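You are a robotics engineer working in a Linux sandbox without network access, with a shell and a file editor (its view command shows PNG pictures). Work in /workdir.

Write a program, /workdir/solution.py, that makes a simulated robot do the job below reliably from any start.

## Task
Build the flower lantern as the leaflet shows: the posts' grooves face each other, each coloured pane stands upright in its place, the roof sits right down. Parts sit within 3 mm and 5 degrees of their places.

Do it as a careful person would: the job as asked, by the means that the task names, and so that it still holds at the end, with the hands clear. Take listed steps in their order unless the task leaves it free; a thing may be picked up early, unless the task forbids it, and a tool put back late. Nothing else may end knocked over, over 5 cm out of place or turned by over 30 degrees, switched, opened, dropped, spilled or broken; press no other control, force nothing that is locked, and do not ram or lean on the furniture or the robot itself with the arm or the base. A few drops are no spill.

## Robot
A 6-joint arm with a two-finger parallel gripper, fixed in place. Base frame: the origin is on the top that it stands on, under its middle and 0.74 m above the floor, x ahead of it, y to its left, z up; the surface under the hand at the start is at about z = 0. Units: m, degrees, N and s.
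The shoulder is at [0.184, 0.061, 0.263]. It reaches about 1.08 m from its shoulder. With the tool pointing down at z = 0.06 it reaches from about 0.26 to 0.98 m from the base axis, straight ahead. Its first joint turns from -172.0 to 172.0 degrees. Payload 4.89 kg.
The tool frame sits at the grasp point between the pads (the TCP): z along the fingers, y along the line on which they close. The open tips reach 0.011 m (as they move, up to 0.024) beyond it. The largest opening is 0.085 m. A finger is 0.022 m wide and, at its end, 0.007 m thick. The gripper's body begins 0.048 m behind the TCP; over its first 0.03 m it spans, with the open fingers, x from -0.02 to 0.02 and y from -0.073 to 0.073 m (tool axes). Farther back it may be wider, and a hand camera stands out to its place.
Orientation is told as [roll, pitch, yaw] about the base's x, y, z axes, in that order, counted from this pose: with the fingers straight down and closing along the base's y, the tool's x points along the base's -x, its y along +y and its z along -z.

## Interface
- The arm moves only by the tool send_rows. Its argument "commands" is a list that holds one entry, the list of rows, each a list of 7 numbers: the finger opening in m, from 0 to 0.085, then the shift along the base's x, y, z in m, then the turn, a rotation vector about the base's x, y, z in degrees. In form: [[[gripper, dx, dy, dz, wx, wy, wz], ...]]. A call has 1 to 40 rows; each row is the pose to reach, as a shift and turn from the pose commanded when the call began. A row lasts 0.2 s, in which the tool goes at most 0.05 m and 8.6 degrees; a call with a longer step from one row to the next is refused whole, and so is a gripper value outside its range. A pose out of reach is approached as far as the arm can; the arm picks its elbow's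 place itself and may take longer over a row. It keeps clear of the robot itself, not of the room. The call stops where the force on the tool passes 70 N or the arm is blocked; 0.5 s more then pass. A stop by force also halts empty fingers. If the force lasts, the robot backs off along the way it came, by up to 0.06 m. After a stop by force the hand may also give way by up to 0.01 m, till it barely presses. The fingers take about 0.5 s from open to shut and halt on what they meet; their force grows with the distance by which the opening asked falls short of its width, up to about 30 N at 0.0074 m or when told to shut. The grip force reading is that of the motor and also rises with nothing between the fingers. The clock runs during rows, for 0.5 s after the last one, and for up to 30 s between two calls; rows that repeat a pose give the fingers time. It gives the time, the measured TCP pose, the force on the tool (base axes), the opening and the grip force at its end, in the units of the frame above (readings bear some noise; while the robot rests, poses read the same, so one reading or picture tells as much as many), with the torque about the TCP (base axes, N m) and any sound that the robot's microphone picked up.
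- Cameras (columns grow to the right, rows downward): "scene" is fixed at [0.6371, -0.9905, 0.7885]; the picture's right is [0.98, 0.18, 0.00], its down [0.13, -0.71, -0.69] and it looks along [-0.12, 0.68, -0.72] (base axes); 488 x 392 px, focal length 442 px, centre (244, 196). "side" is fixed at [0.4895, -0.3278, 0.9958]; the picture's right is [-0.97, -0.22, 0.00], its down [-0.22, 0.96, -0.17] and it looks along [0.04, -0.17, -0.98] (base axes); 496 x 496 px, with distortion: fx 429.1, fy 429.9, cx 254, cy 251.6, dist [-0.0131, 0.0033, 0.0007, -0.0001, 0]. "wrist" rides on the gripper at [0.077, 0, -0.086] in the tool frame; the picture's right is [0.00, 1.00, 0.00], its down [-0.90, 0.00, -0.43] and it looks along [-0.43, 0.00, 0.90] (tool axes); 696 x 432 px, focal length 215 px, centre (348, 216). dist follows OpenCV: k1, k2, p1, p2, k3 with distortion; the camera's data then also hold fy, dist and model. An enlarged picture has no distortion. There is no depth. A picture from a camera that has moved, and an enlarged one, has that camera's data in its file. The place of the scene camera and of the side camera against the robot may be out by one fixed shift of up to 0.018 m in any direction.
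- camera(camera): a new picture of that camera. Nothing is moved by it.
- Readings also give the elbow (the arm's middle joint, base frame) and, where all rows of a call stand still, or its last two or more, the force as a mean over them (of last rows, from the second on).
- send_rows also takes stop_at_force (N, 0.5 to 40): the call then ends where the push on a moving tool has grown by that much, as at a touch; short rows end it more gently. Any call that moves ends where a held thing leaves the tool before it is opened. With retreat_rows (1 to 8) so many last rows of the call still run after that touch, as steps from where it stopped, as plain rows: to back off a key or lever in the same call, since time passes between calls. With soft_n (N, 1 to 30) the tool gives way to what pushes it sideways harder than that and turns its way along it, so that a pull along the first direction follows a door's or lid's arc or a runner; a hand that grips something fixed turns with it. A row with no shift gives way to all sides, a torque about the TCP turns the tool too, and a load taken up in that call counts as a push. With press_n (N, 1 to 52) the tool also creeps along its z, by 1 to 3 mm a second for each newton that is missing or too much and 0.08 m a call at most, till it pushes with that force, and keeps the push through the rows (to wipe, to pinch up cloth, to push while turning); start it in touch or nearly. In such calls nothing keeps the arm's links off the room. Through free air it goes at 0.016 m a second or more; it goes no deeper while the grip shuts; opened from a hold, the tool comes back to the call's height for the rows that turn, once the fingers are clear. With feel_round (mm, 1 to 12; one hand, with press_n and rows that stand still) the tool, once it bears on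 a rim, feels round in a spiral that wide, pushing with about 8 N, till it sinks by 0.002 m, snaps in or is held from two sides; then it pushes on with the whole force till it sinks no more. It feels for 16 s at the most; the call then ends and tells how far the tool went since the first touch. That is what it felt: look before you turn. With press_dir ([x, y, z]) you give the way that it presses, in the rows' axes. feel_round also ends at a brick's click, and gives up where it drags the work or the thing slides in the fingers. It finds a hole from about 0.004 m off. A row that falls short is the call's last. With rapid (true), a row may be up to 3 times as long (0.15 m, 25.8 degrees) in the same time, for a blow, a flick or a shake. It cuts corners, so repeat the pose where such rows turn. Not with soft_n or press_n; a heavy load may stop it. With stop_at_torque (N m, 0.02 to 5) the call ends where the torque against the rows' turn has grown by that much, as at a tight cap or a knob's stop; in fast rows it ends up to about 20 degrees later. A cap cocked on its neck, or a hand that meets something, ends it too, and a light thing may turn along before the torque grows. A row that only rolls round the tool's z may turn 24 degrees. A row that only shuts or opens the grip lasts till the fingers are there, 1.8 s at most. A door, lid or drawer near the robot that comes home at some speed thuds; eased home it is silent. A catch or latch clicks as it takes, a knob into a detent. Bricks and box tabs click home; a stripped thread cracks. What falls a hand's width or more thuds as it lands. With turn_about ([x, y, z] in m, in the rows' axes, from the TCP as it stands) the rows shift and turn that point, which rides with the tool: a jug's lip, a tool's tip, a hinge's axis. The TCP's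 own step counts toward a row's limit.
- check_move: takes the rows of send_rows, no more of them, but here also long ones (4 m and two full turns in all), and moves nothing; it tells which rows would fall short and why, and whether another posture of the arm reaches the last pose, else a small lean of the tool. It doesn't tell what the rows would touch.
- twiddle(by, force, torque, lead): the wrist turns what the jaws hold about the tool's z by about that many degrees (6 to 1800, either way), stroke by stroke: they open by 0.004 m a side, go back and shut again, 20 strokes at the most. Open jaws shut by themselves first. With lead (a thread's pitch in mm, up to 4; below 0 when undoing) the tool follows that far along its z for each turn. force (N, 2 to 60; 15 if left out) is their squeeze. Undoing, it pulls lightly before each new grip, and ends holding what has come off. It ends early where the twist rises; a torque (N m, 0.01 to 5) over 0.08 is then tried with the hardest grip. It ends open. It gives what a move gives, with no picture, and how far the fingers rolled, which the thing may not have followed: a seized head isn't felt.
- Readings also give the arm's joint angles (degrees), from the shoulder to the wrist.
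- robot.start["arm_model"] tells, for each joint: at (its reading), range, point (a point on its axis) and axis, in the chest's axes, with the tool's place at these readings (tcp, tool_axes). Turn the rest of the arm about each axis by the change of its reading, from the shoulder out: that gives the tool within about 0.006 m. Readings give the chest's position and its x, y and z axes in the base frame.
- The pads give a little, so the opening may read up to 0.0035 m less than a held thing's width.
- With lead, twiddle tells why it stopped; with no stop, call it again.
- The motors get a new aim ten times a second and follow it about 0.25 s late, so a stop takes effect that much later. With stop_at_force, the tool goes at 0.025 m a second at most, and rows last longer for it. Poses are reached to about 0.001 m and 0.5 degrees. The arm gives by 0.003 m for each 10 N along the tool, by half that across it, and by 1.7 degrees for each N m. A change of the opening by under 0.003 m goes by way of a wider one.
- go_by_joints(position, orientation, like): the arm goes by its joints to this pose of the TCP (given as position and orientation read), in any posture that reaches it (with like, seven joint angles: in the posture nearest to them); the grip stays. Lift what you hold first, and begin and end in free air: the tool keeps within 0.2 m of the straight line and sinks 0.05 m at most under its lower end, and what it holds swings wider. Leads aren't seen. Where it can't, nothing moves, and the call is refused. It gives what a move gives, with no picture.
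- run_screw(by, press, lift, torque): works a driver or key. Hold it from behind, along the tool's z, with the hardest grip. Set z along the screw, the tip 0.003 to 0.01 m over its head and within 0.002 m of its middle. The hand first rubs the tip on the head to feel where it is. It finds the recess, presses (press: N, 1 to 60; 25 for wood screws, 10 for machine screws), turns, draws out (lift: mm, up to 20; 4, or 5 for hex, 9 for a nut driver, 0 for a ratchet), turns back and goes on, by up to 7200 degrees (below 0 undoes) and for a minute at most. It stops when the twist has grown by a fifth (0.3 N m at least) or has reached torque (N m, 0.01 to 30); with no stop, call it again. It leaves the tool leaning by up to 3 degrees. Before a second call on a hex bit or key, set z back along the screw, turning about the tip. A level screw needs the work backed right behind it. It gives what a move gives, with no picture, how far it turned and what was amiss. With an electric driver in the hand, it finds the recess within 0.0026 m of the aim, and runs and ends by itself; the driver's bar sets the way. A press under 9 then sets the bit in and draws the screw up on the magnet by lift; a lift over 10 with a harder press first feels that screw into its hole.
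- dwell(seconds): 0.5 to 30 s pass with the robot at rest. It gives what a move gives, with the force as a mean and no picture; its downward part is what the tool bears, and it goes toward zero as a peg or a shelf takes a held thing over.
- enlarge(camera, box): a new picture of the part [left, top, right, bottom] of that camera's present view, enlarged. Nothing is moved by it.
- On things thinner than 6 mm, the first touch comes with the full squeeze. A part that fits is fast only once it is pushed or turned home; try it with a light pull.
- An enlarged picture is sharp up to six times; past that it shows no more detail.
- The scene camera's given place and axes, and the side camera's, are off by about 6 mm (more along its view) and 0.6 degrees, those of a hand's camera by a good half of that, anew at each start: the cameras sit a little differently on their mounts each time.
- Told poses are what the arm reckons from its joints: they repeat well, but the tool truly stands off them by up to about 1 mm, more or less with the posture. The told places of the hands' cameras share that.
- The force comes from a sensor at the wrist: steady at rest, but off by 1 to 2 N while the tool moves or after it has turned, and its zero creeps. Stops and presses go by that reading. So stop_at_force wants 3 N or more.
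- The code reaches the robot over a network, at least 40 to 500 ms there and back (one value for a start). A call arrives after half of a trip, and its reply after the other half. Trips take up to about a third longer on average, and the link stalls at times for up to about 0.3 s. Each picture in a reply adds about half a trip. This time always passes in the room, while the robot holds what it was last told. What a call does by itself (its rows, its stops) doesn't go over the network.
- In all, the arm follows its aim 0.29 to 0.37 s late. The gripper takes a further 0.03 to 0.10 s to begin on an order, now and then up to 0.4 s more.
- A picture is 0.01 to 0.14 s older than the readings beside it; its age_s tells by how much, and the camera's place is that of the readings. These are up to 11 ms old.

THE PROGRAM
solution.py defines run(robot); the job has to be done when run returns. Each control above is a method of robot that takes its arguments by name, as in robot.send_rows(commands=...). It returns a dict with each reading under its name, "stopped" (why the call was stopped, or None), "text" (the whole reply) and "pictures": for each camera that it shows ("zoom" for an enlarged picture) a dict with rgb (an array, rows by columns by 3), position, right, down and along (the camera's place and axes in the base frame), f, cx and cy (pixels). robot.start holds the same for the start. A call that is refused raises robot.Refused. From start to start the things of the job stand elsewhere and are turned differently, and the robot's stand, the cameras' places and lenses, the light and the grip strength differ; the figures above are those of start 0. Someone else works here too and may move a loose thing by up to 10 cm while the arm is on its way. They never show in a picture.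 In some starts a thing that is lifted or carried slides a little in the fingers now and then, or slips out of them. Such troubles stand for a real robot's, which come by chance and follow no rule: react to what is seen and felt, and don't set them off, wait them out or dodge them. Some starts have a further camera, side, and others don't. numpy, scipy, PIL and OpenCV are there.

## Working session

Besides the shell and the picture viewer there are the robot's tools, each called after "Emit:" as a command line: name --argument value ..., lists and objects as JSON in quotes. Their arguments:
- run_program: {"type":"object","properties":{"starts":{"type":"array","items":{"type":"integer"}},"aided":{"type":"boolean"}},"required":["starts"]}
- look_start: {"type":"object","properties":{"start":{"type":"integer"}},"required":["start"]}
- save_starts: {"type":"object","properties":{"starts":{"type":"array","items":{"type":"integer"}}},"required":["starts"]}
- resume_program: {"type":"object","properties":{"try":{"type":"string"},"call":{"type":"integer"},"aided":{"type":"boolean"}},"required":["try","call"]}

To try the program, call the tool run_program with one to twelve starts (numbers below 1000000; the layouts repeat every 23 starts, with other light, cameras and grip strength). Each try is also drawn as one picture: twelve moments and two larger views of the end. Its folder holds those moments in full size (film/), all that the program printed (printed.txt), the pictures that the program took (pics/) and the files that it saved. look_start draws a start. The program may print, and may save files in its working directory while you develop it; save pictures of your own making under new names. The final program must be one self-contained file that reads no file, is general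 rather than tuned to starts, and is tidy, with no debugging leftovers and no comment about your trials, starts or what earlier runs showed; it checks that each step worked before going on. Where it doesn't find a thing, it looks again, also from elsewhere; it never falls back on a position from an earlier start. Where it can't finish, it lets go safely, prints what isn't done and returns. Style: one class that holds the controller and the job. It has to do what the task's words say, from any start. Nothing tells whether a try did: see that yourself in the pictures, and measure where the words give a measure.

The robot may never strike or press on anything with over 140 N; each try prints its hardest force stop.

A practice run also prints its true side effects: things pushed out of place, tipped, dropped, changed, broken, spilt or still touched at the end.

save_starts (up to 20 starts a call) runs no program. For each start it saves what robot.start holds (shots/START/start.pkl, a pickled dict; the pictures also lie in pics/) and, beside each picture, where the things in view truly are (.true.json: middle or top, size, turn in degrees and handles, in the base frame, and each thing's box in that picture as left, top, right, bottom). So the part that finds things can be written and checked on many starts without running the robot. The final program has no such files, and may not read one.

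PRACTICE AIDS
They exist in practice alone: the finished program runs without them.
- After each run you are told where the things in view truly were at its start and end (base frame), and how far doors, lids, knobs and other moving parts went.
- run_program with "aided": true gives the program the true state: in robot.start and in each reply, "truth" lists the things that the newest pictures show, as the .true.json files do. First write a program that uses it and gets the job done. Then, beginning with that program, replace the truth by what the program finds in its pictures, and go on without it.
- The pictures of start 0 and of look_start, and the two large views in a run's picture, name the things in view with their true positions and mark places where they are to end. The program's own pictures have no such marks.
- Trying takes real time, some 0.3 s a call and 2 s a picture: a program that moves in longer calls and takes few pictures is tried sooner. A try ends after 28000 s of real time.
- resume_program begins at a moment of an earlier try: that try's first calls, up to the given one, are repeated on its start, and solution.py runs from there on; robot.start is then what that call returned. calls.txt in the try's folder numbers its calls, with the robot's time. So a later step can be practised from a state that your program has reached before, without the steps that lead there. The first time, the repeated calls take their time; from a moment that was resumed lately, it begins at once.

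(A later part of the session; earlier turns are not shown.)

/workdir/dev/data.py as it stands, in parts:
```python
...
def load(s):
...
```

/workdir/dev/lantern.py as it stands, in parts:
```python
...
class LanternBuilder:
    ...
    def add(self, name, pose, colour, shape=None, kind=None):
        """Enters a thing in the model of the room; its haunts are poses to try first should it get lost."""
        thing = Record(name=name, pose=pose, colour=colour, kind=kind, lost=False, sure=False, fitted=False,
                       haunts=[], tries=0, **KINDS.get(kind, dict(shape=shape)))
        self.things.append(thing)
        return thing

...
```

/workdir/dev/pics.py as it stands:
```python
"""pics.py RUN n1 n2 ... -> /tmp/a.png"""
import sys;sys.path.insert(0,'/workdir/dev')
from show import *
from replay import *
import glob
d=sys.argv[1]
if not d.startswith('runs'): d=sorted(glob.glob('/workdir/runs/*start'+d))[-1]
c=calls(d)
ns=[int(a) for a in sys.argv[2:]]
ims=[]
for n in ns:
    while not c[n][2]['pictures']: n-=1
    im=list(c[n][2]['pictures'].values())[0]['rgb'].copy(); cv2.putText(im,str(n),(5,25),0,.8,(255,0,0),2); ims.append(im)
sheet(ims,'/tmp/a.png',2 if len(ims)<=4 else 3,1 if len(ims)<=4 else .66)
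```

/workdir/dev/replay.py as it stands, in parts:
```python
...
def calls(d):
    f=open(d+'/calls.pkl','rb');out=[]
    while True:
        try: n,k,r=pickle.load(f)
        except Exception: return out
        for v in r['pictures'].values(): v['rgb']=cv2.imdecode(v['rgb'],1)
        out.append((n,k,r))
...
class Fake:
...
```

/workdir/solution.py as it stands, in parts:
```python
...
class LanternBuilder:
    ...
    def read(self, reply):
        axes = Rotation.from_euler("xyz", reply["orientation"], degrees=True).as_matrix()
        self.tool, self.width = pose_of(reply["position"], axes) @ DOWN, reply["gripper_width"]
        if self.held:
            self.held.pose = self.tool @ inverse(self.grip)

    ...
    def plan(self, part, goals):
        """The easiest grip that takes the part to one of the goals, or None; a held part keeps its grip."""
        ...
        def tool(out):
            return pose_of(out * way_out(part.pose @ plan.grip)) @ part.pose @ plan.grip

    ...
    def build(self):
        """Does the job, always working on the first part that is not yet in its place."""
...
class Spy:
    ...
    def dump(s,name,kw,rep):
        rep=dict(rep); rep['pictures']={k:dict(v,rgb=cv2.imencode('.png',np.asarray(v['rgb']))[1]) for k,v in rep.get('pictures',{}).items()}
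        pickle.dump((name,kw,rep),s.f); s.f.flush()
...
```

```bash
cd /workdir; grep -h "DROP\|SKIP" runs/026*/log.txt | cut -c1-100; sed -n '/DROP green/,$p' runs/026_start343/log.txt | grep -v "still_there\|stopped in" | cut -c1-170 | head -90
```

```text
#173 DROP green pane 7 14 [ 87.4  21.3 260.3] [-0.   0.3 -0. ]
#298 DROP blue pane 3 19 [204.4 -44.6 260. ] [-0.2 -0.  -0.2]
#350 DROP yellow pane 8 19 [137.3 -81.1 261. ] [  0.1  -0.1 -37.4]
#407 DROP pink pane 8 14 [ 58.4 -66.9 260.3] [ 0.2 -0.1 -0. ]
SKIP post too many tries
SKIP roof the base is nowhere to be seen
#174 DROP green pane 3 14 [206.4  65.1 261.9] [ 0.5 -2.7  0. ]
#229 DROP blue pane 12 19 [ 19.5 -51.9 260.6] [  0.2   0.1 -67.6]
#285 DROP yellow pane 20 20 [ 43.7 -54.4 256.1] [  0.1   0.1 -90.2]
#340 DROP pink pane 6 14 [117.6 -36.4 261. ] [-0.  -0.5 -0.5]
SKIP pink pane there is no way to move the pink pane
#174 DROP green pane 10 14 [ -0.7 -11.9 260.7] [ 0.  -0.3  0. ]
SKIP green pane too many tries
#335 DROP blue pane 10 20 [ 80.7 -49.8 266.2] [  0.1  -0.1 -45.1]
#392 DROP yellow pane 7 21 [167.8 -89.3 266.2] [  0.   -1.6 -21. ]
SKIP yellow pane there is no way to move the yellow pane
#418 DROP pink pane 15 15 [ -0.7 -97.2 256.5] [-0.1  0.  -0.2]
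#174 DROP green pane 6 14 [116.9  32.6 260.5] [ 0.  -0.3  0. ]
#226 DROP blue pane 3 19 [204.2 -45.1 260.6] [ 0.1 -0.1  0. ]
#281 DROP yellow pane 7 20 [155.5 -86.4 261.1] [  0.4  -1.  -27.8]
SKIP yellow pane there is no way to move the yellow pane
#308 DROP pink pane 2 14 [204.5  10.1 227.2] [-0.1  0.   0. ]
#173 DROP green pane 7 14 [ 87.4  21.3 260.3] [-0.   0.3 -0. ]
green pane: dropped
#183 guesses green pane 5 [27.3 30.5 47.4] [153.8 -89.9  29.8] | [11.4 29.7 65.2] [   1.1    1.1 -176.9] 
#189 recognise green pane True [26.6 30.6 48.1] [-26.1 -89.9  29.8] [0.7] 
#189 plan_drag [22.2 35.1 73.2] [  7.6 -13.  -75.9] [15.   25.98 -0.  ] 
#193 drag green pane [41.6 57.5 80.7] [-26.1 -89.9  29.8] 
#199 recognise green pane False [44.3 56.5 84.6] [ 68.3 -87.9 112.2] [0.16] 
#207 guesses green pane 1 [36.1 57.6  9.7] [ 89.9  -0.  -90.7] (3s)
#213 recognise green pane True [36.  57.9 10.6] [ 89.9  -0.  -90.7] [0.84] 
#213 plan_drag [75.8 57.4 36.5] [-0.   0.1 15. ] [30.  0. -0.] 
#218 drag green pane [65.8 58.4  9.2] [ 89.9  -0.  -90.7] 
#224 recognise green pane True [66.6 57.7 10.6] [ 89.9  -0.  -90.6] [0.78] 
#224 plan_from green pane cost 17.6 w 0.078 rooms [10. 10.] pick [  0.   0. -46.] to board [  60.  -230.     1.5] [ 90.   0. 180.] lean 0 
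#232 pick green pane w 0.0780 grip [-40.   -0.  -11.5] [ 90.  -0. -90.] 
#235 check_hold 0.95 0.89 grip [-40.2   0.1 -13.1] [ 89.9   0.  -89.8] off [ 0.4 34.8  0.2] [-0.   0.5 -0.1] 
#239 check_hold 0.06 0.91 grip [-40.2   0.2 -13.2] [ 89.9   0.  -89.8] off [-0.3 11.  -0.4] [-0.   0.5 -0.1] 
#243 put green pane off [-0.  -0.8  0.3] [-0.   0.5  0. ] 
#249 recognise green pane True [  59.9 -230.7    1.6] [  90.    -0.1 -179.5] [0.86] 
#249 plan_from green pane cost 21.4 w 0.078 rooms [10.   9.5] pick [  -0.   -0. -135.] to base [  0.   43.  144.5] [  0.   0. 180.] lean 90 
#257 pick green pane w 0.0780 grip [ 10.   -0.  -11.5] [ 90.  -0. -90.] 
#261 check_hold 0.00 0.69 grip [  9.2   0.7 -12.5] [ 90.3   0.1 -89.8] off [-0.1 -1.  69.8] [ 0.3  0.2 -0.2] 
#267 recognise base True [ -0.6 -55.3  42.2] [-0.   0.1 -0. ] [0.67] 
#271 check_hold 0.00 0.72 grip [  9.    0.2 -12.2] [ 90.3  -0.  -89.8] off [ 0.8  0.5 69.1] [ 0.2 -0.4 -0.1] 
#276 check_hold 0.00 0.74 grip [  9.1   0.3 -12.5] [ 90.1  -0.1 -89.8] off [ 0.1 -0.5 40.2] [ 0.  -0.4  0.1] 
#283 check_hold 0.51 0.64 grip [  9.1   0.3 -12.4] [ 90.6  -0.  -89.8] off [-0.5  0.3 -3.7] [ 0.6 -0.4 -0.1] 
#285 put green pane off [-0.5  0.3 -3.7] [ 0.6 -0.4 -0.1] 
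#289 sits_right green pane True [0.86 0.14] off [0.  0.3 1.1] [ -0.   -0.  179.9] base [ -0.4 -55.   42.4] [-0.   0.1 -0. ] 
#289 plan_from blue pane cost 0.6 w 0.003 rooms [10. 10.] pick [ -0.   0. -45.] to base [-43.    0.   54.5] [  0.   0. -90.] lean 0 
#297 pick blue pane w 0.0027 grip [ -0.   0. -45.] [0. 0. 0.] 
   #298 None ['heard: thud'] [0.6777, -0.5316, 0.3053] 470.0
#298 DROP blue pane 3 19 [204.4 -44.6 260. ] [-0.2 -0.  -0.2]
blue pane: dropped
#308 guesses blue pane 4 [204.6 -46.1  65.6] [-0.   0.1 -0.1] | [204.2 -52.4  66.1] [-5.8  0.3 -0.2] 
#314 recognise blue pane True [204.4 -46.1  66. ] [-0.   0.1 -0.1] [0.83] 
#314 plan_from blue pane cost 0.6 w 0.003 rooms [10. 10.] pick [  0.  -0. -45.] to base [-43.    0.   54.5] [  0.   0. -90.] lean 0 
#322 pick blue pane w 0.0032 grip [ -0.   0. -45.] [0. 0. 0.] 
#326 check_hold 0.70 0.91 grip [  1.6   0.3 -60.8] [ 0.  -0.3 -0. ] off [  1.3   0.1 142.7] [ 0.  -0.  -0.3] 
#331 check_hold 0.70 0.87 grip [  1.6   0.3 -60.8] [ 0.  -0.4 -0. ] off [  0.2   0.4 129.7] [ 0.  -0.1 -0.2] 
#337 put blue pane off [ 0.3 -0.5 -0.3] [ 0.  -0.2 -0.2] 
#341 sits_right blue pane True [0.7 0.7] off [ 0.   0.4 -0.1] [ -0.    0.  179.7] base [ -0.6 -55.   42.9] [-0.   0.1 -0.1] 
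#341 plan_from yellow pane cost 0.6 w 0.003 rooms [10. 10.] pick [ -0.  -0. -45.] to base [43.   0.  54.5] [  0.   0. -90.] lean 0 
#349 pick yellow pane w 0.0027 grip [ -0.   0. -45.] [0. 0. 0.] 
   #350 None ['heard: thud'] [0.6042, -0.51, 0.3062] 559.3
#350 DROP yellow pane 8 19 [137.3 -81.1 261. ] [  0.1  -0.1 -37.4]
yellow pane: dropped
#360 guesses yellow pane 1 [ 152.7 -158.4   20.7] [ 69.   -0.2 155.6] (3s)
#366 recognise yellow pane True [ 152.4 -157.9   20.8] [-110.6    0.4  155.4] [0.77] 
#366 plan_from yellow pane cost 16.0 w 0.078 rooms [10.    4.23] pick [  21.  -57. -159.] to base [43.   0.  99.5] [  0.   0. -90.] lean 50 
#375 pick yellow pane w 0.0775 grip [-24.9   0.  -33.8] [-50.   0. -90.] 
#380 check_hold 0.65 0.92 grip [-24.5  -0.7 -35.7] [-49.8  -0.2 -89.9] off [  0.4   1.6 113.3] [ 0.1 -0.1 -0.1] 
#385 check_hold 0.61 0.89 grip [-24.7  -0.9 -35.9] [-49.8  -0.3 -89.9] off [-0.4 -0.2 84.9] [ 0.1 -0.1 -0.1] 
#392 check_hold 0.66 0.81 grip [-25.1  -0.1 -35.2] [-50.3  -0.1 -90. ] off [-0.7 -0.8 -3.5] [-0.5 -0.   0.1] 
#394 put yellow pane off [-0.7 -0.8 -3.5] [-0.5 -0.   0.1] 
#398 sits_right yellow pane True [0.8  0.42] off [ 0.  0. -0.] [0. 0. 0.] base [ -0.6 -55.2  42.5] [-0.   0.1 -0.1] 
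#398 plan_from pink pane cost 0.0 w 0.003 rooms [10. 10.] pick [ -0.   0. -45.] to base [ -0.  -43.   54.5] [ 0.  0. -0.] lean 0 
#406 pick pink pane w 0.0027 grip [ -0.   0. -45.] [0. 0. 0.] 
   #407 None ['heard: thud'] [0.5583, -0.4443, 0.3054] 660.6
#407 DROP pink pane 8 14 [ 58.4 -66.9 260.3] [ 0.2 -0.1 -0. ]
pink pane: dropped
#417 guesses pink pane 2 [112.6 -97.2  10.4] [90.   0.1  2.8] | [124.9 -79.8  53.2] [-28.    1.7  92. ] 
#423 recognise pink pane True [112.7 -96.8  10.6] [90.   0.1  2.7] [0.87] 
#423 plan_from pink pane cost 18.8 w 0.078 rooms [3.41 9.5 ] pick [-0.  0. 48.] to base [ -0.  -43.   99.5] [  0.   0. 180.] lean 90 
#431 pick pink pane w 0.0775 grip [ 40.   -0.  -11.5] [ 90.  -0. -90.] 
#436 check_hold 0.00 0.82 grip [ 40.7   0.3 -12.2] [ 90.3   0.  -89.9] off [ -0.8  -1.3 113.4] [0.2 0.3 0. ] 
#442 recognise base True [ -0.5 -55.6  42.4] [-0.   0.1 -0.1] [0.65] 
#446 check_hold 0.00 0.82 grip [ 40.9   0.3 -12.4] [ 90.2  -0.  -89.9] off [ -0.3  -1.  114.4] [-0.2  0.2  0.1] 
#451 check_hold 0.00 0.84 grip [ 40.7   0.4 -12.6] [ 90.2   0.1 -89.9] off [ 0.5  0.2 84.9] [-0.3  0.2  0.2] 
#458 check_hold 0.38 0.89 grip [ 40.8   0.2 -12.7] [ 90.1  -0.1 -90. ] off [-1.   2.2 -4.1] [-0.6  0.6  0.4] 
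#460 put pink pane off [-1.   2.2 -4.1] [-0.6  0.6  0.4] 
#464 sits_right pink pane False [0.05 0.19] off [ 0.  -2.1 35.3] [0.  0.  0.1] base [ -0.7 -55.2  42.7] [-0.   0.1 -0.3] 
#464 has_stayed post False 0.24 
#470 sits_right pink pane False [0.09 0.28] off [ 0.1  0.5 29.7] [-0.   0.  -0.5] base [ -0.4 -55.5  42.7] [-0.   0.1  0.1] 
#470 has_stayed post False 0.33 
#476 recognise post True [ 44.9 -99.4  94.7] [  -1.1   -2.8 -179.8] [0.68 0.67 0.67 0.57 0.58] 
#476 plan_from post cost 5.8 w 0.016 rooms [ 2.54 10.  ] pick [ 24.  23. -44.] to board [ 110.  -100.    76.5] [  0.   0. 180.] lean 30 
#484 pick post w 0.0164 grip [ 25.4  -0.  -74.5] [  0.  30. 180.] 
post: it slipped out of the fingers
#495 guesses post 3 [ 127.4 -136.1  114.5] [  -1.7    8.1 -164.9] | [  40.5 -159.5   96.5] [-14.3  -1.2 106.4] (4s)
#501 recognise post True [ 127.6 -136.   114.2] [ -8.2  -1.8 105.2] [0.51 0.52 0.45 0.49 0.57] 
#501 plan_from post cost 5.5 w 0.016 rooms [10.    5.04] pick [ 12.  18. -29.] to base [ 43.  -43.   51.5] [ 0.  0. 90.] lean 30 
#509 pick post w 0.0159 grip [ 23.4   0.  -80.2] [-30.   0.  90.] 
post: it slipped out of the fingers
#520 guesses post 4 [ 167.6 -182.1  112.2] [-11.4  -8.1 111. ] | [  82.8 -211.1   89.1] [ 17.5   8.7 -69.9] (4s)
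#526 recognise post True [ 167.3 -182.4  111.9] [-11.1  -8.2 110.3] [0.5  0.5  0.46 0.4  0.44] 
#526 plan_from post cost 5.5 w 0.016 rooms [10.    5.04] pick [ 15.  14. -23.] to base [ 43.  -43.   51.5] [ 0.  0. 90.] lean 30 
post: it slipped out of the fingers
#544 guesses post 4 [ 176.2 -204.5  112.4] [-11.6  -6.7 109.5] | [ 180.3 -207.3  112.5] [-14.3  -3.2 109.8] (4s)
#550 recognise post True [ 176.  -204.7  112.4] [-11.5  -6.7 109.2] [0.6  0.6  0.57 0.48 0.51] 
#550 plan_from post cost 5.6 w 0.016 rooms [10.    5.04] pick [ 14.  14. -25.] to base [ 43.  -43.   51.5] [ 0.  0. 90.] lean 30 
post: it slipped out of the fingers
```

```bash
cd /workdir && cat > /tmp/s4.py <<'E'
import glob,pickle,re,numpy as np
seen=set()
for d in sorted(glob.glob('/workdir/runs/*/calls.pkl')):
    name=d.split('/')[-2]
    if name[:3] in('014','016','017','018','019','020','021','025','026'): continue
    f=open(d,'rb');prev=None;n=0;ev=[]
    while True:
        try: c,k,r=pickle.load(f)
        except Exception: break
        if 'position' in r:
            if 'left the tool' in r['text'] or (prev and c=='send_rows' and k['commands'][0][0][0]==0 and pk==0 and r['gripper_width']<.4*prev['gripper_width'] and prev['gripper_width']>.002):
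                ev.append((n,prev['gripper_width'],np.round(prev['position'],2).tolist(),np.round(r['position'],2).tolist(),str(r['stopped'])[:18],len(k['commands'][0])))
            prev=r;pk=k['commands'][0][-1][0] if c=='send_rows' else 1
        n+=1
    seen.add(name[4:])
    if ev: print(name,n,ev[:2])
print(len(seen))
E
python /tmp/s4.py
```

```text
010_start287 131 [(114, 0.016, [0.34, -0.47, 0.16], [0.43, -0.57, 0.19], 'stopped in row 6: ', 6)]
013_start314 373 [(203, 0.0029, [0.64, -0.64, 0.14], [0.64, -0.64, 0.3], 'stopped in row 7: ', 19)]
022_start335 341 [(296, 0.0249, [0.55, -0.17, 0.07], [0.55, -0.17, 0.1], 'stopped in row 7: ', 7)]
41
```

```bash
cd /workdir && sed -n '/DROP green/,/SKIP green/p' runs/026_start347/log.txt | grep -v "still_there" | cut -c1-150 | head -48
```

```text
#174 DROP green pane 10 14 [ -0.7 -11.9 260.7] [ 0.  -0.3  0. ]
green pane: dropped
#184 guesses green pane 2 [50.3 74.3 10.7] [88.5  0.5  2.1] | [64.6 60.  50.1] [-30.9  -0.1  90.8] (3s)
#190 recognise green pane True [50.3 74.6 10.6] [89.9  0.   2.3] [0.72] 
#190 plan_from green pane cost 17.5 w 0.078 rooms [10.    5.04] pick [  -0.    0. -133.] to board [-20.   75.   10.5] [90.  0.  0.] lean 0 
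#198 pick green pane w 0.0775 grip [ -0.    0.  -11.5] [90.  0. 90.] 
#201 check_hold 0.84 0.73 grip [ -0.2   0.3 -13.2] [89.9 -0.  89.9] off [-0.6 38.5 -0.4] [-0.2  0.2 -0.1] 
#205 check_hold 0.15 0.73 grip [ -0.1   0.1 -12.9] [89.9 -0.  89.9] off [ 0.5 11.  -0.1] [-0.3  0.2 -0.1] 
   #207 stopped in row 7: the force on the tool changed by as much a [] [0.5347, -0.4283, 0.0234] 329.6
#209 put green pane off [ 0.2 -0.8 -0.7] [-0.2  0.2  0. ] 
#215 recognise green pane True [-19.8  75.6  10.6] [89.9  0.   0.3] [0.8] 
#215 plan_from green pane cost 17.9 w 0.078 rooms [5.32 5.01] pick [  -0.   -0. -135.] to board [-20.   75.   10.5] [90.  0.  0.] lean 0 
#223 pick green pane w 0.0775 grip [-10.    0.  -11.5] [90.  0. 90.] 
#226 check_hold 0.85 0.80 grip [ -9.3   0.1 -13.2] [90. -0. 90.] off [-0.6 38.   1.3] [ 0.2 -0.2 -0.1] 
#230 check_hold 0.16 0.81 grip [ -9.5   0.2 -13.3] [90. -0. 90.] off [ 0.3 11.2 -0.5] [ 0.2 -0.2 -0.1] 
   #232 stopped in row 6: the force on the tool changed by as much a [] [0.5272, -0.4356, 0.0234] 365.8
#234 put green pane off [ 0.2 -1.2  0.4] [ 0.1 -0.2  0. ] 
#240 recognise green pane True [-19.7  74.9  10.6] [89.9  0.  -0.2] [0.81] 
#240 plan_from green pane cost 17.9 w 0.078 rooms [5.62 5.17] pick [  -0.   -0. -135.] to board [-20.   75.   10.5] [90.  0.  0.] lean 0 
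#248 pick green pane w 0.0775 grip [ 40.   -0.  -11.5] [90.  0. 90.] 
#251 check_hold 0.90 0.53 grip [ 41.   -0.5 -11.3] [90.   0.1 90.3] off [-1.3 40.1  0.9] [-0.  -0.  -0.1] 
#255 check_hold 0.07 0.57 grip [ 40.9  -0.9 -10.8] [90.   0.1 90.3] off [-0.6 11.2 -0.1] [-0.1  0.  -0.1] 
   #257 stopped in row 5: the force on the tool changed by as much a [] [0.5644, -0.4007, 0.0232] 402.4
#259 put green pane off [ 0.5  1.  -0.2] [-0.1  0.  -0.1] 
#265 recognise green pane True [-17.9  75.6  10.6] [89.9  0.  -0.1] [0.83] 
#265 plan_from green pane cost 17.5 w 0.078 rooms [7.27 5.17] pick [  -0.   -0. -135.] to board [-20.   75.   10.5] [90.  0.  0.] lean 0 
#273 pick green pane w 0.0775 grip [ 40.   -0.  -11.5] [90.  0. 90.] 
#276 check_hold 0.87 0.43 grip [40.   0.2 -9.3] [90.   0.  90.2] off [-0.2 42.6 -0.3] [-0.1  0.2  0. ] 
#280 check_hold 0.05 0.45 grip [ 39.9  -0.  -13.4] [90.   0.  90.1] off [-0.2  6.9 -0.3] [-0.1  0.1  0.1] 
   #282 stopped in row 6: the force on the tool changed by as much a [] [0.5624, -0.3997, 0.0234] 440.5
#284 put green pane off [-0.5 -1.3 -0.5] [-0.1  0.1  0.1] 
#290 recognise green pane True [-19.9  74.8  10.6] [89.9  0.   0.2] [0.84] 
#290 plan_from green pane cost 18.0 w 0.078 rooms [5.12 5.01] pick [   0.   -0. -135.] to board [-20.   75.   10.5] [90.  0.  0.] lean 0 
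#298 pick green pane w 0.0775 grip [-10.    0.  -11.5] [90.  0. 90.] 
#301 check_hold 0.86 0.81 grip [ -9.3   0.3 -13. ] [89.9 -0.  90. ] off [ 0.4 38.2  0.8] [ 0.2 -0.3 -0.1] 
#305 check_hold 0.16 0.81 grip [ -9.4   0.1 -13.3] [90. -0. 90.] off [-0.6 10.   0.2] [ 0.2 -0.3 -0.1] 
   #307 stopped in row 7: the force on the tool changed by as much a [] [0.5279, -0.4355, 0.0235] 477.0
#309 put green pane off [ 0.5 -1.1 -0.1] [ 0.1 -0.3 -0. ] 
#315 recognise green pane True [-19.3  75.6  10.6] [89.9  0.  -0.3] [0.78] 
#315 plan_from green pane cost 17.8 w 0.078 rooms [6.04 5.17] pick [  -0.   -0. -135.] to board [-20.   75.   10.5] [90.  0.  0.] lean 0 
   #323 stopped in row 7: the held thing left the tool; the commande [] [0.5638, -0.4008, 0.047] 504.6
green pane: it slipped out of the fingers
SKIP green pane too many tries
```

```bash
cd /workdir && cat > /tmp/s5.py <<'E'
import glob,re,sys
for d in sorted(sum([glob.glob('/workdir/runs/%s*/log.txt'%a) for a in sys.argv[1:]],[])):
    blk=[]
    for l in open(d):
        w=l.split()
        if len(w)<2: continue
        if w[1]=='pick': blk=[]
        blk.append(l)
        if w[1]=='put' and sum('check_hold' in b for b in blk)>=4:
            print(d.split('/')[-2]);print(''.join(re.sub(r' +',' ',re.sub('the force.*\[\]','',b)) for b in blk),end='')
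E
python /tmp/s5.py 022 024 2>/dev/null
```

```text
022_start335
#144 pick post w 0.0160 grip [ -0. -0. -56.1] [ -0. 0. -90.] 
#148 check_hold 0.69 0.73 grip [ -0.6 -0.2 -56.5] [ -0.2 0.1 -90. ] off [-0.4 -0.9 56.3] [-0.1 0.3 -0.2] 
#153 check_hold 0.75 0.72 grip [ -0.6 0.1 -56.1] [ -0.2 0.1 -90. ] off [ 0.9 -0.4 27.1] [ 0.3 0.2 -0.2] 
 #155 stopped in row 6: [0.5618, -0.2977, 0.1627] 266.1
#158 check_hold 0.75 0.65 grip [ -0.5 0.1 -56.2] [ -0.1 0.1 -90. ] off [ 0.2 -0. 12.6] [ 0.4 0.1 -0.2] 
#164 check_hold 0.76 0.72 grip [ -0.8 -0.2 -56.1] [ -0.3 0.1 -90. ] off [ 1.2 -0.1 26.6] [-0.3 -0.1 0.3] 
 #168 stopped in row 5: [0.5626, -0.2984, 0.1506] 282.2
#170 put post off [0.5 0.3 0.7] [-0.3 -0.1 0.3] 
022_start339
#170 pick post w 0.0160 grip [ -0. -0. -56.1] [ -0. 0. -90.] 
#174 check_hold 0.75 0.72 grip [ -0.4 0.1 -56.4] [ -0. -0.2 -90.1] off [-0.5 0.3 55.6] [ 0.2 0.1 -0.4] 
#179 check_hold 0.77 0.70 grip [ -0.3 -0. -56.1] [ -0. -0.2 -90.1] off [ 0.7 0. 27.7] [ 0.2 0.1 -0.4] 
 #181 stopped in row 7: [0.49, -0.4388, 0.1633] 297.5
#184 check_hold 0.77 0.64 grip [ -0. -0.3 -56.7] [ -0. -0.2 -90. ] off [ 0.4 -0.1 12.3] [ 0.2 0.2 -0.3] 
#190 check_hold 0.78 0.71 grip [ 0.1 -0. -56.4] [ -0. -0.1 -90. ] off [ 1.2 -0.4 26.7] [0.2 0.2 0.1] 
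 #194 stopped in row 6: [0.4897, -0.4394, 0.1505] 312.5
#196 put post off [ 0.6 -0.3 -0.3] [-0.1 0.5 0.1] 
024_start344
#65 pick post w 0.0160 grip [ 0. -0. -56.1] [ 0. 0. 90.] 
#69 check_hold 0.82 0.77 grip [ -0.3 0.6 -56.3] [ 0.1 -0.2 90. ] off [ 0.6 0.2 55.6] [-0.2 -0.1 -0.5] 
#74 check_hold 0.84 0.76 grip [ -0.5 0.3 -55.9] [ 0.1 -0.1 90. ] off [-0.1 -0.7 27.3] [-0.2 -0. -0.5] 
 #76 stopped in row 7: [0.526, -0.5959, 0.1631] 138.2
#79 check_hold 0.84 0.75 grip [ -0.3 0.9 -56.3] [ 0.1 -0.1 90. ] off [-0.2 -0.2 11.9] [-0.1 -0. -0.5] 
#85 check_hold 0.85 0.72 grip [ -0.7 0.7 -55.8] [ 0.2 -0.1 90. ] off [ 0.8 0.8 27.9] [-0.1 -0. -0. ] 
 #89 stopped in row 6: [0.5267, -0.5963, 0.1505] 155.0
#91 put post off [-0. -0.2 -0.2] [ 0.2 -0.1 -0. ] 
024_start346
#173 pick green pane w 0.0027 grip [ -0. 0. -45.] [0. 0. 0.] 
#177 check_hold 0.65 0.85 grip [ 0.9 -0.3 -45.8] [ 0.1 -0.4 0.1] off [ 0.4 -0.9 158.2] [ 0.2 -0.2 -0.1] 
#182 check_hold 0.69 0.86 grip [ -1.7 -0.5 -43.1] [0. 0.6 0.1] off [ -2.6 -0.2 132.8] [ 0.1 0.8 -0.2] 
 #184 stopped in row 5: [0.4891, -0.506, 0.2604] 306.3
#187 check_hold 0.69 0.84 grip [ 0.2 -0.6 -46.5] [0.1 0. 0. ] off [ 3.1 -0. 117.1] [ 0.2 0.1 -0.2] 
#193 check_hold 0.68 0.65 grip [ 0.5 -0.6 -46.8] [ 0.1 -0.1 0. ] off [ 1.6 0.2 130.2] [ 0.2 0.1 -0.2] 
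#199 put green pane off [-0. -0.2 -1.6] [ 0.2 0.2 -0.2] 
024_start351
#173 pick green pane w 0.0027 grip [ -0. 0. -45.] [0. 0. 0.] 
#177 check_hold 0.65 0.85 grip [ 1.1 0.2 -46.1] [ 0.1 -0.5 -0.1] off [ 1. -0.2 158. ] [ 0.1 -0.6 -0.1] 
#182 check_hold 0.66 0.86 grip [ -1. -0.1 -44. ] [-0.1 0.4 -0. ] off [ -2.2 0.2 131.8] [-0.1 1. -0. ] 
 #184 stopped in row 5: [0.5949, -0.4006, 0.2618] 279.0
#187 check_hold 0.67 0.78 grip [ 0.8 0. -46.3] [ 0. -0.5 -0. ] off [ 4. 0.6 118.1] [ 0. -0.3 0. ] 
#193 check_hold 0.68 0.79 grip [ 1. 0.1 -46. ] [-0. -0.5 -0.1] off [ 0.7 -0.5 130.6] [-0. 0.4 -0. ] 
 #197 stopped in row 5: [0.593, -0.3988, 0.1431] 298.0
#199 put green pane off [ 0.8 0.4 -0.3] [-0.1 0.3 -0. ] 
024_start351
#265 pick pink pane w 0.0027 grip [ -0. 0. -45.] [0. 0. 0.] 
#269 check_hold 0.57 0.84 grip [ 1. 0.1 -46.2] [ 0. -0.5 -0. ] off [ 0.1 0.2 158. ] [-0.3 -0.4 -0.3] 
#274 check_hold 0.58 0.83 grip [ -1.3 0.1 -43.9] [0. 0.4 0. ] off [ -2.1 0. 132.3] [-0.4 1.1 0.2] 
 #276 stopped in row 5: [0.5343, -0.4622, 0.2618] 426.6
#279 check_hold 0.59 0.80 grip [ 1.2 0.3 -47.3] [-0. -0.7 -0.1] off [ 4.5 0. 117.1] [-0.4 -0. 0.1] 
#285 check_hold 0.57 0.84 grip [ 1.4 -0. -47. ] [-0. -0.7 -0. ] off [ 1.5 0.4 130.3] [ 0.3 -0. 0.3] 
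#291 put pink pane off [-0.3 -0.4 -1.8] [ 0.3 -0.1 0.3] 
024_start352
#287 pick roof w 0.0248 grip [ -0. -0. -48.2] [ 0. 0. 90.] 
#291 check_hold 0.64 0.81 grip [ -0. -0.3 -47.9] [-0.1 0.1 89.8] off [-0.7 -0.1 49.1] [0. 0. 0.1] 
#296 check_hold 0.46 0.80 grip [ -0.4 -0.8 -48.8] [-0.3 0.1 86.6] off [-1. 0.8 19.5] [-0.2 -0. -3.5] 
 #298 stopped in row 7: [0.4558, -0.5359, 0.2236] 484.0
#301 check_hold 0.49 0.79 grip [ -1. -0.8 -48.7] [ 0.6 0.1 86.6] off [0.3 0.5 6.5] [ 0.7 -0. -3.4] 
#307 check_hold 0.47 0.80 grip [ -0.9 -0.5 -48.7] [ 0.6 0.1 86.7] off [ 1.4 -1.3 20. ] [ 0.2 -0.1 0.7] 
 #311 stopped in row 5: [0.4545, -0.5363, 0.2167] 499.0
#313 put roof off [-0.1 -0.5 -0.4] [ 0.2 -0. 0.7] 
```

```bash
cd /workdir && cat dev/holds.py | head -60; python dev/pics.py runs/024_start351 267 268 272 273
```

```text
"""collect check_hold situations from recorded runs, using the solution.py stored with each run"""
import sys,glob;sys.path.insert(0,'/workdir/dev')
from show import *
import replay as RP, io, contextlib
def run_stored(d,hook):
    G={}
    exec(open(d+'/solution.py').read(),G)
    hook(G)
    job=G['LanternBuilder'](RP.Fake(d))
    for f in G['SETUP']: f(job)
    try:
        with contextlib.redirect_stdout(io.StringIO()): job.build()
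    except RP.End as e: pass
    return job,G
if __name__=='__main__':
    out=[]
    for d in sys.argv[2:]:
        def hook(G):
            B=G['LanternBuilder'];f=B.check_hold;cnt={}
            def g(s,plan,*a):
                n=s.robot.n;r=f(s,plan,*a);cnt[id(s.held)]=cnt.get(id(s.held),0)+1
                if cnt[id(s.held)]>6: raise RP.End()
                vs=[view_of(s.robot.c[k][2]['pictures']['zoom'],s.mount,[Record(pose=s.tool,shape=hand_shape(s.width))]) for k in range(n+1,s.robot.n+1)]
                for v in vs: v.rgb=np.uint8(v.rgb.clip(0,255).round())
                out.append(dict(tag=d[-3:]+'#%d'%s.robot.n,views=vs,tool=s.tool,grip=plan.grip,kind=s.held.kind,things=[(t.kind,t.pose) for t in s.present() if t.kind and t is not s.held]))
                return r
            B.check_hold=g
        run_stored(d,hook)
    pickle.dump(out,open(sys.argv[1],'wb'));print(len(out))
```

View /tmp/a.png

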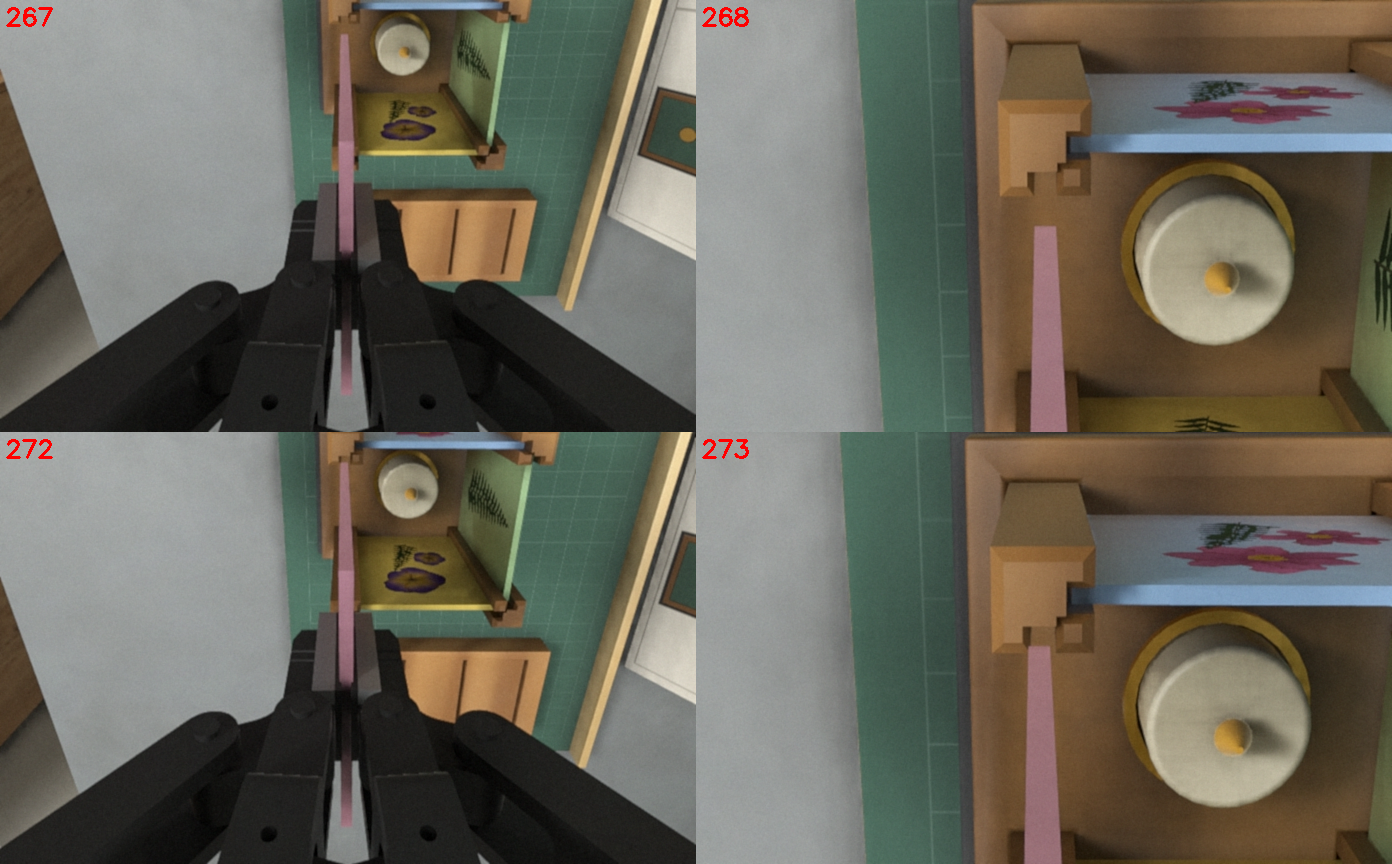

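```bash
cd /workdir && cat > /tmp/h.py <<'E'
# for each later check_hold: score of the kept grip against the best fresh one
import sys,glob,io,contextlib,multiprocessing,numpy as np
import replay as RP
def go(d):
    G={};exec(open(d+'/solution.py').read(),G);B=G['LanternBuilder'];f=B.check_hold;f0=G['fit'];calls=[];out=[]
    def fit(*a,**k): r=f0(*a,**k);calls.append((a,r));return r
    G['fit']=fit
    def g(s,plan):
        old=s.grip;r=f(s,plan)
        if old is not plan.grip:
            (views,_,fr,things,_),_=calls[-1];best=max(c[1]-.003*k for k,c in enumerate(calls[-12:]))
            t=G['Record'](pose=s.tool@np.linalg.inv(old),shape=things[0].shape)
            sc=f0(views,[t],[G['freedom']([t],fr[0].spread*.35,fr[0].pivot)],[t,*things[1:]],4)
            pts=s.held.shape.points;foot=pts[pts[:,2]<pts[:,2].min()+1e-4].mean(0)[None]
            c=G['carried'];dv=lambda P:((c(P,foot)-c(s.tool@np.linalg.inv(old),foot))[0]@s.tool[:3,:3]*1e3).round(1).tolist()
            out.append((round(best-sc,3),d[-3:],s.robot.n,s.held.kind,round(best,2),dv(s.held.pose),dv(t.pose)))
        return r
    B.check_hold=g;job=B(RP.Fake(d))
    try:
        with contextlib.redirect_stdout(io.StringIO()): job.build()
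    except RP.End: pass
    return out
R=sum(multiprocessing.Pool(2).map(go,sorted(glob.glob('/workdir/runs/02[24]*')),1),[])
import pickle;pickle.dump(R,open('/tmp/h.pkl','wb'))
print(len(R))
for r in sorted(R,reverse=True):
    if r[0]>.03 or np.abs(np.subtract(r[5],r[6])[:2]).max()>.6 or abs(r[5][2])>2: print(*r)
E
time ./p /tmp/h.py
```

```text
Still running in the background as job /tmp/bash_jobs.1000/2be1aa3dbfa3 (pid 7138).
```

```bash
ls /tmp/bash_jobs.1000/2be1aa3dbfa3; cat /tmp/bash_jobs.1000/2be1aa3dbfa3/std*; ps aux | grep h.py | head; free -m; ls /tmp/h.py /workdir/src
```

```text
pid
stderr
stdout
waiter
agent     7254  1.9  0.0   4320   360 ?        S    06:49   0:00 grep h.py
               total        used        free      shared  buff/cache   available
Mem:            3984        3900          84          13          47          84
Swap:              0           0           0
/tmp/h.py

/workdir/src:
10_geom.py
20_shapes.py
30_vision.py
40_search.py
50_arm.py
60_job.py
```

```bash
kill 7141 7142 7143; sleep 3; cd /workdir && sed -i 's/calls.append((a,r));return r/calls.append((a,r));del calls[:-12];return r/; s/Pool(2)/Pool(2,maxtasksperchild=1)/' /tmp/h.py && time timeout 560 ./p /tmp/h.py
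```

```text
254
0.228 346 187 pane 0.84 [-2.4, -0.1, 3.4] [0.0, -0.2, 0.7]
0.196 351 279 pane 0.79 [-3.5, 0.1, 3.4] [0.2, 0.2, 0.8]
0.174 343 216 pane 0.72 [1.9, -0.3, -10.6] [-0.0, -0.1, 0.0]
0.168 351 187 pane 0.78 [-2.6, 0.2, 2.3] [0.1, 0.1, 0.4]
0.165 342 209 pane 0.8 [0.6, 0.0, 11.3] [-0.2, -0.1, -0.1]
0.131 352 301 roof 0.79 [0.9, 0.0, -0.0] [0.7, -0.0, -0.2]
0.124 337 244 pane 0.56 [1.4, -0.2, -3.8] [-0.0, -0.0, 0.0]
0.117 350 166 post 0.72 [-1.4, -0.1, 0.3] [-0.2, -0.1, 0.2]
0.071 336 299 roof 0.82 [-0.9, 0.2, 0.2] [-0.8, 0.2, 0.3]
0.066 330 301 roof 0.81 [-0.6, -0.2, 0.4] [-0.4, -0.2, 0.4]
0.062 337 214 pane 0.58 [0.7, 0.3, 0.9] [0.0, 0.1, -0.1]
0.056 338 181 pane 0.85 [2.3, -0.2, -1.3] [-0.1, -0.1, 0.3]
0.038 333 46 candle 0.82 [0.2, 0.6, -0.2] [0.1, 0.6, -0.1]
0.036 341 46 candle 0.77 [0.3, -0.1, -0.4] [0.2, -0.1, -0.2]
0.034 338 100 post 0.73 [-0.9, -0.2, 0.4] [-0.4, -0.2, 0.4]
0.03 346 182 pane 0.86 [3.5, -0.3, -2.6] [-0.2, -0.1, -0.2]
0.024 351 182 pane 0.86 [3.0, -0.4, -2.2] [-0.2, -0.3, -0.0]
0.014 335 191 pane 0.81 [2.1, -0.3, -2.1] [-0.3, -0.2, -0.4]
0.01 352 182 pane 0.85 [2.4, -0.1, -2.1] [-0.2, -0.1, -0.4]
0.01 347 289 pane 0.87 [2.8, -0.0, -1.4] [0.3, -0.0, 0.4]
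0.008 351 274 pane 0.83 [3.2, 0.0, -2.3] [-0.1, -0.0, -0.1]
-0.0 339 298 pane 0.87 [2.7, -0.1, -2.4] [-0.1, -0.3, -0.4]
-0.003 347 208 pane 0.82 [1.9, 0.3, -0.7] [0.2, 0.2, 0.5]
-0.003 343 274 pane 0.65 [1.0, 0.8, 7.1] [-0.0, 0.1, -0.0]
-0.003 343 209 pane 0.82 [-0.4, 0.5, 2.6] [0.1, 0.5, 0.1]
-0.009 347 235 pane 0.83 [2.1, 0.0, -2.2] [-0.0, 0.0, 0.2]
-0.011 349 270 pane 0.77 [-1.0, -0.0, 2.0] [0.0, 0.0, -0.0]
-0.014 348 263 pane 0.83 [2.4, 0.0, -1.6] [0.1, 0.0, 0.0]
-0.018 349 263 pane 0.82 [2.5, 0.0, -1.9] [-0.0, 0.0, -0.2]
-0.058 335 272 pane 0.81 [0.8, -0.2, -1.1] [-0.2, -0.2, -0.3]
-0.084 332 180 pane 0.68 [2.3, -0.2, 0.9] [-0.1, -0.1, -0.3]
real	5m27.741s
user	10m11.275s
sys	0m13.895s
```

```bash
cd /workdir && f(){ sed -n "/pick $2/,/sits_right $2/p" runs/$1/log.txt | tr -s ' ' | sed 's/the force.*\[\]//'; }; f 024_start343 blue; f 024_start343 pink; f 022_start337 blue;  f 022_start337 yellow; f 022_start332 green; python dev/pics.py runs/024_start343 202 203 272 273
```

```text
#200 pick blue pane w 0.0027 grip [ -0. 0. -45.] [0. 0. 0.] 
#204 check_hold 0.72 0.89 grip [ 1.1 0.2 -56. ] [-0. -0.6 -0.2] off [ 1.8 0.2 148.1] [ 0.3 -0.6 0.4] 
#209 check_hold 0.70 0.84 grip [ 1.7 0.7 -58.6] [-0. -0.3 -0.2] off [ 0.6 0.1 127.3] [0.2 0.4 0.4] 
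#216 check_hold 0.60 0.72 grip [ 0. 0.3 -48. ] [0.1 0. 0. ] off [-0.8 -0.3 7.2] [0.3 0.7 0.6] 
 #217 stopped in row 4:  [0.495, -0.3638, 0.1499] 329.5
#219 put blue pane off [0.1 0.6 4.6] [0.3 0.7 0.6] 
#223 sits_right blue pane True [0.69 0.69] off [ 0. -0.3 0.1] [ -0. 0. -179.8] base [ -0.3 -54.9 42.6] [-0. 0. 0.] 
#258 pick pink pane w 0.0027 grip [ -0. 0. -45.] [0. 0. 0.] 
#262 check_hold 0.63 0.88 grip [ 0.6 -0.5 -45.6] [-0.1 -0.2 -0.1] off [ -0.5 -0.3 158.4] [-0. -0.1 -0.6] 
#267 check_hold 0.64 0.89 grip [ 0.9 -0.7 -46.9] [-0.2 -0.1 -0.1] off [ -0. -0.1 129.1] [-0.1 -0. -0.6] 
#274 check_hold 0.62 0.66 grip [ 0. 0. -54.] [-0. -0. 0.] off [-0.4 0.6 -9. ] [ 0.1 0.1 -0.5] 
#276 put pink pane off [-0.4 0.6 -9. ] [ 0.1 0.1 -0.5] 
#280 sits_right pink pane True [0.73 0.44] off [0. 0. 0.8] [ -0. -0. 179.6] base [ -0.3 -55. 42.3] [-0. 0. 0.] 
#198 pick blue pane w 0.0028 grip [ -0. 0. -45.] [0. 0. 0.] 
#202 check_hold 0.75 0.88 grip [ 0.4 0.1 -45.9] [ 0. -0.2 -0. ] off [ 1.3 -0.1 158.4] [ 0.1 -0.1 0.4] 
#207 check_hold 0.74 0.88 grip [ 0.6 -0.1 -47. ] [-0.1 -0.1 -0. ] off [ -0.1 0.3 129.7] [0.1 0. 0.4] 
 #211 stopped in row 5:  [0.4604, -0.4691, 0.1422] 353.9
#214 check_hold 0.76 0.59 grip [ 0. 0.1 -47.9] [-0. 0. -0.] off [-0.6 0.4 -2.9] [0.1 0.1 0.3] 
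#216 put blue pane off [-0.6 0.4 -2.9] [0.1 0.1 0.3] 
#220 sits_right blue pane True [0.57 0.34] off [ 0. -0.5 0.6] [ -0. -0. -179.9] base [ -0.4 -55.2 42.6] [-0. 0. 0.1] 
#228 pick yellow pane w 0.0028 grip [ -0. 0. -45.] [0. 0. 0.] 
#232 check_hold 0.71 0.87 grip [ 1.2 0.2 -47.9] [ 0. -0.3 0.1] off [ 1.5 -0.4 156.8] [-0.6 -0.3 -0.2] 
#237 check_hold 0.70 0.88 grip [ 1.3 0.4 -48.8] [-0. -0.1 -0.2] off [ 1.2 0.2 130. ] [-0.3 0.3 -0.4] 
#244 check_hold 0.70 0.56 grip [ -0. 0.1 -45. ] [-0. 0. -0.] off [-1.2 0.4 0.9] [-0.3 0.4 -0. ] 
#246 put yellow pane off [-1.2 0.4 0.9] [-0.3 0.4 -0. ] 
#250 sits_right yellow pane True [0.87 0.87] off [ 0. 0.5 -0.1] [ 0. 0. -0.2] base [ -0.4 -55.1 42.5] [-0. 0. 0.1] 
#171 pick green pane w 0.0029 grip [ -2.6 0. -45.7] [0. 4. 0.] 
#175 check_hold 0.65 0.76 grip [ -1.6 -0.6 -45.9] [0. 4. 0.1] off [ 0.8 -0.5 158.6] [ 0.2 -0.2 0.3] 
#180 check_hold 0.67 0.68 grip [ -3.8 -0.7 -46.9] [-0.1 4.2 0.2] off [ -2.3 0.1 129. ] [ 0.1 -0. 0.5] 
 #184 stopped in row 5:  [0.5219, -0.5385, 0.1424] 301.2
#186 put green pane off [-0.3 -0.1 -1.1] [ 0.1 -0. 0.5] 
#190 sits_right green pane True [0.71 0.75] off [-0. 0.3 -0.5] [-0. -0. 0.3] base [ -0.3 -55.1 42.7] [-0.1 -0.1 -0. ] 
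```

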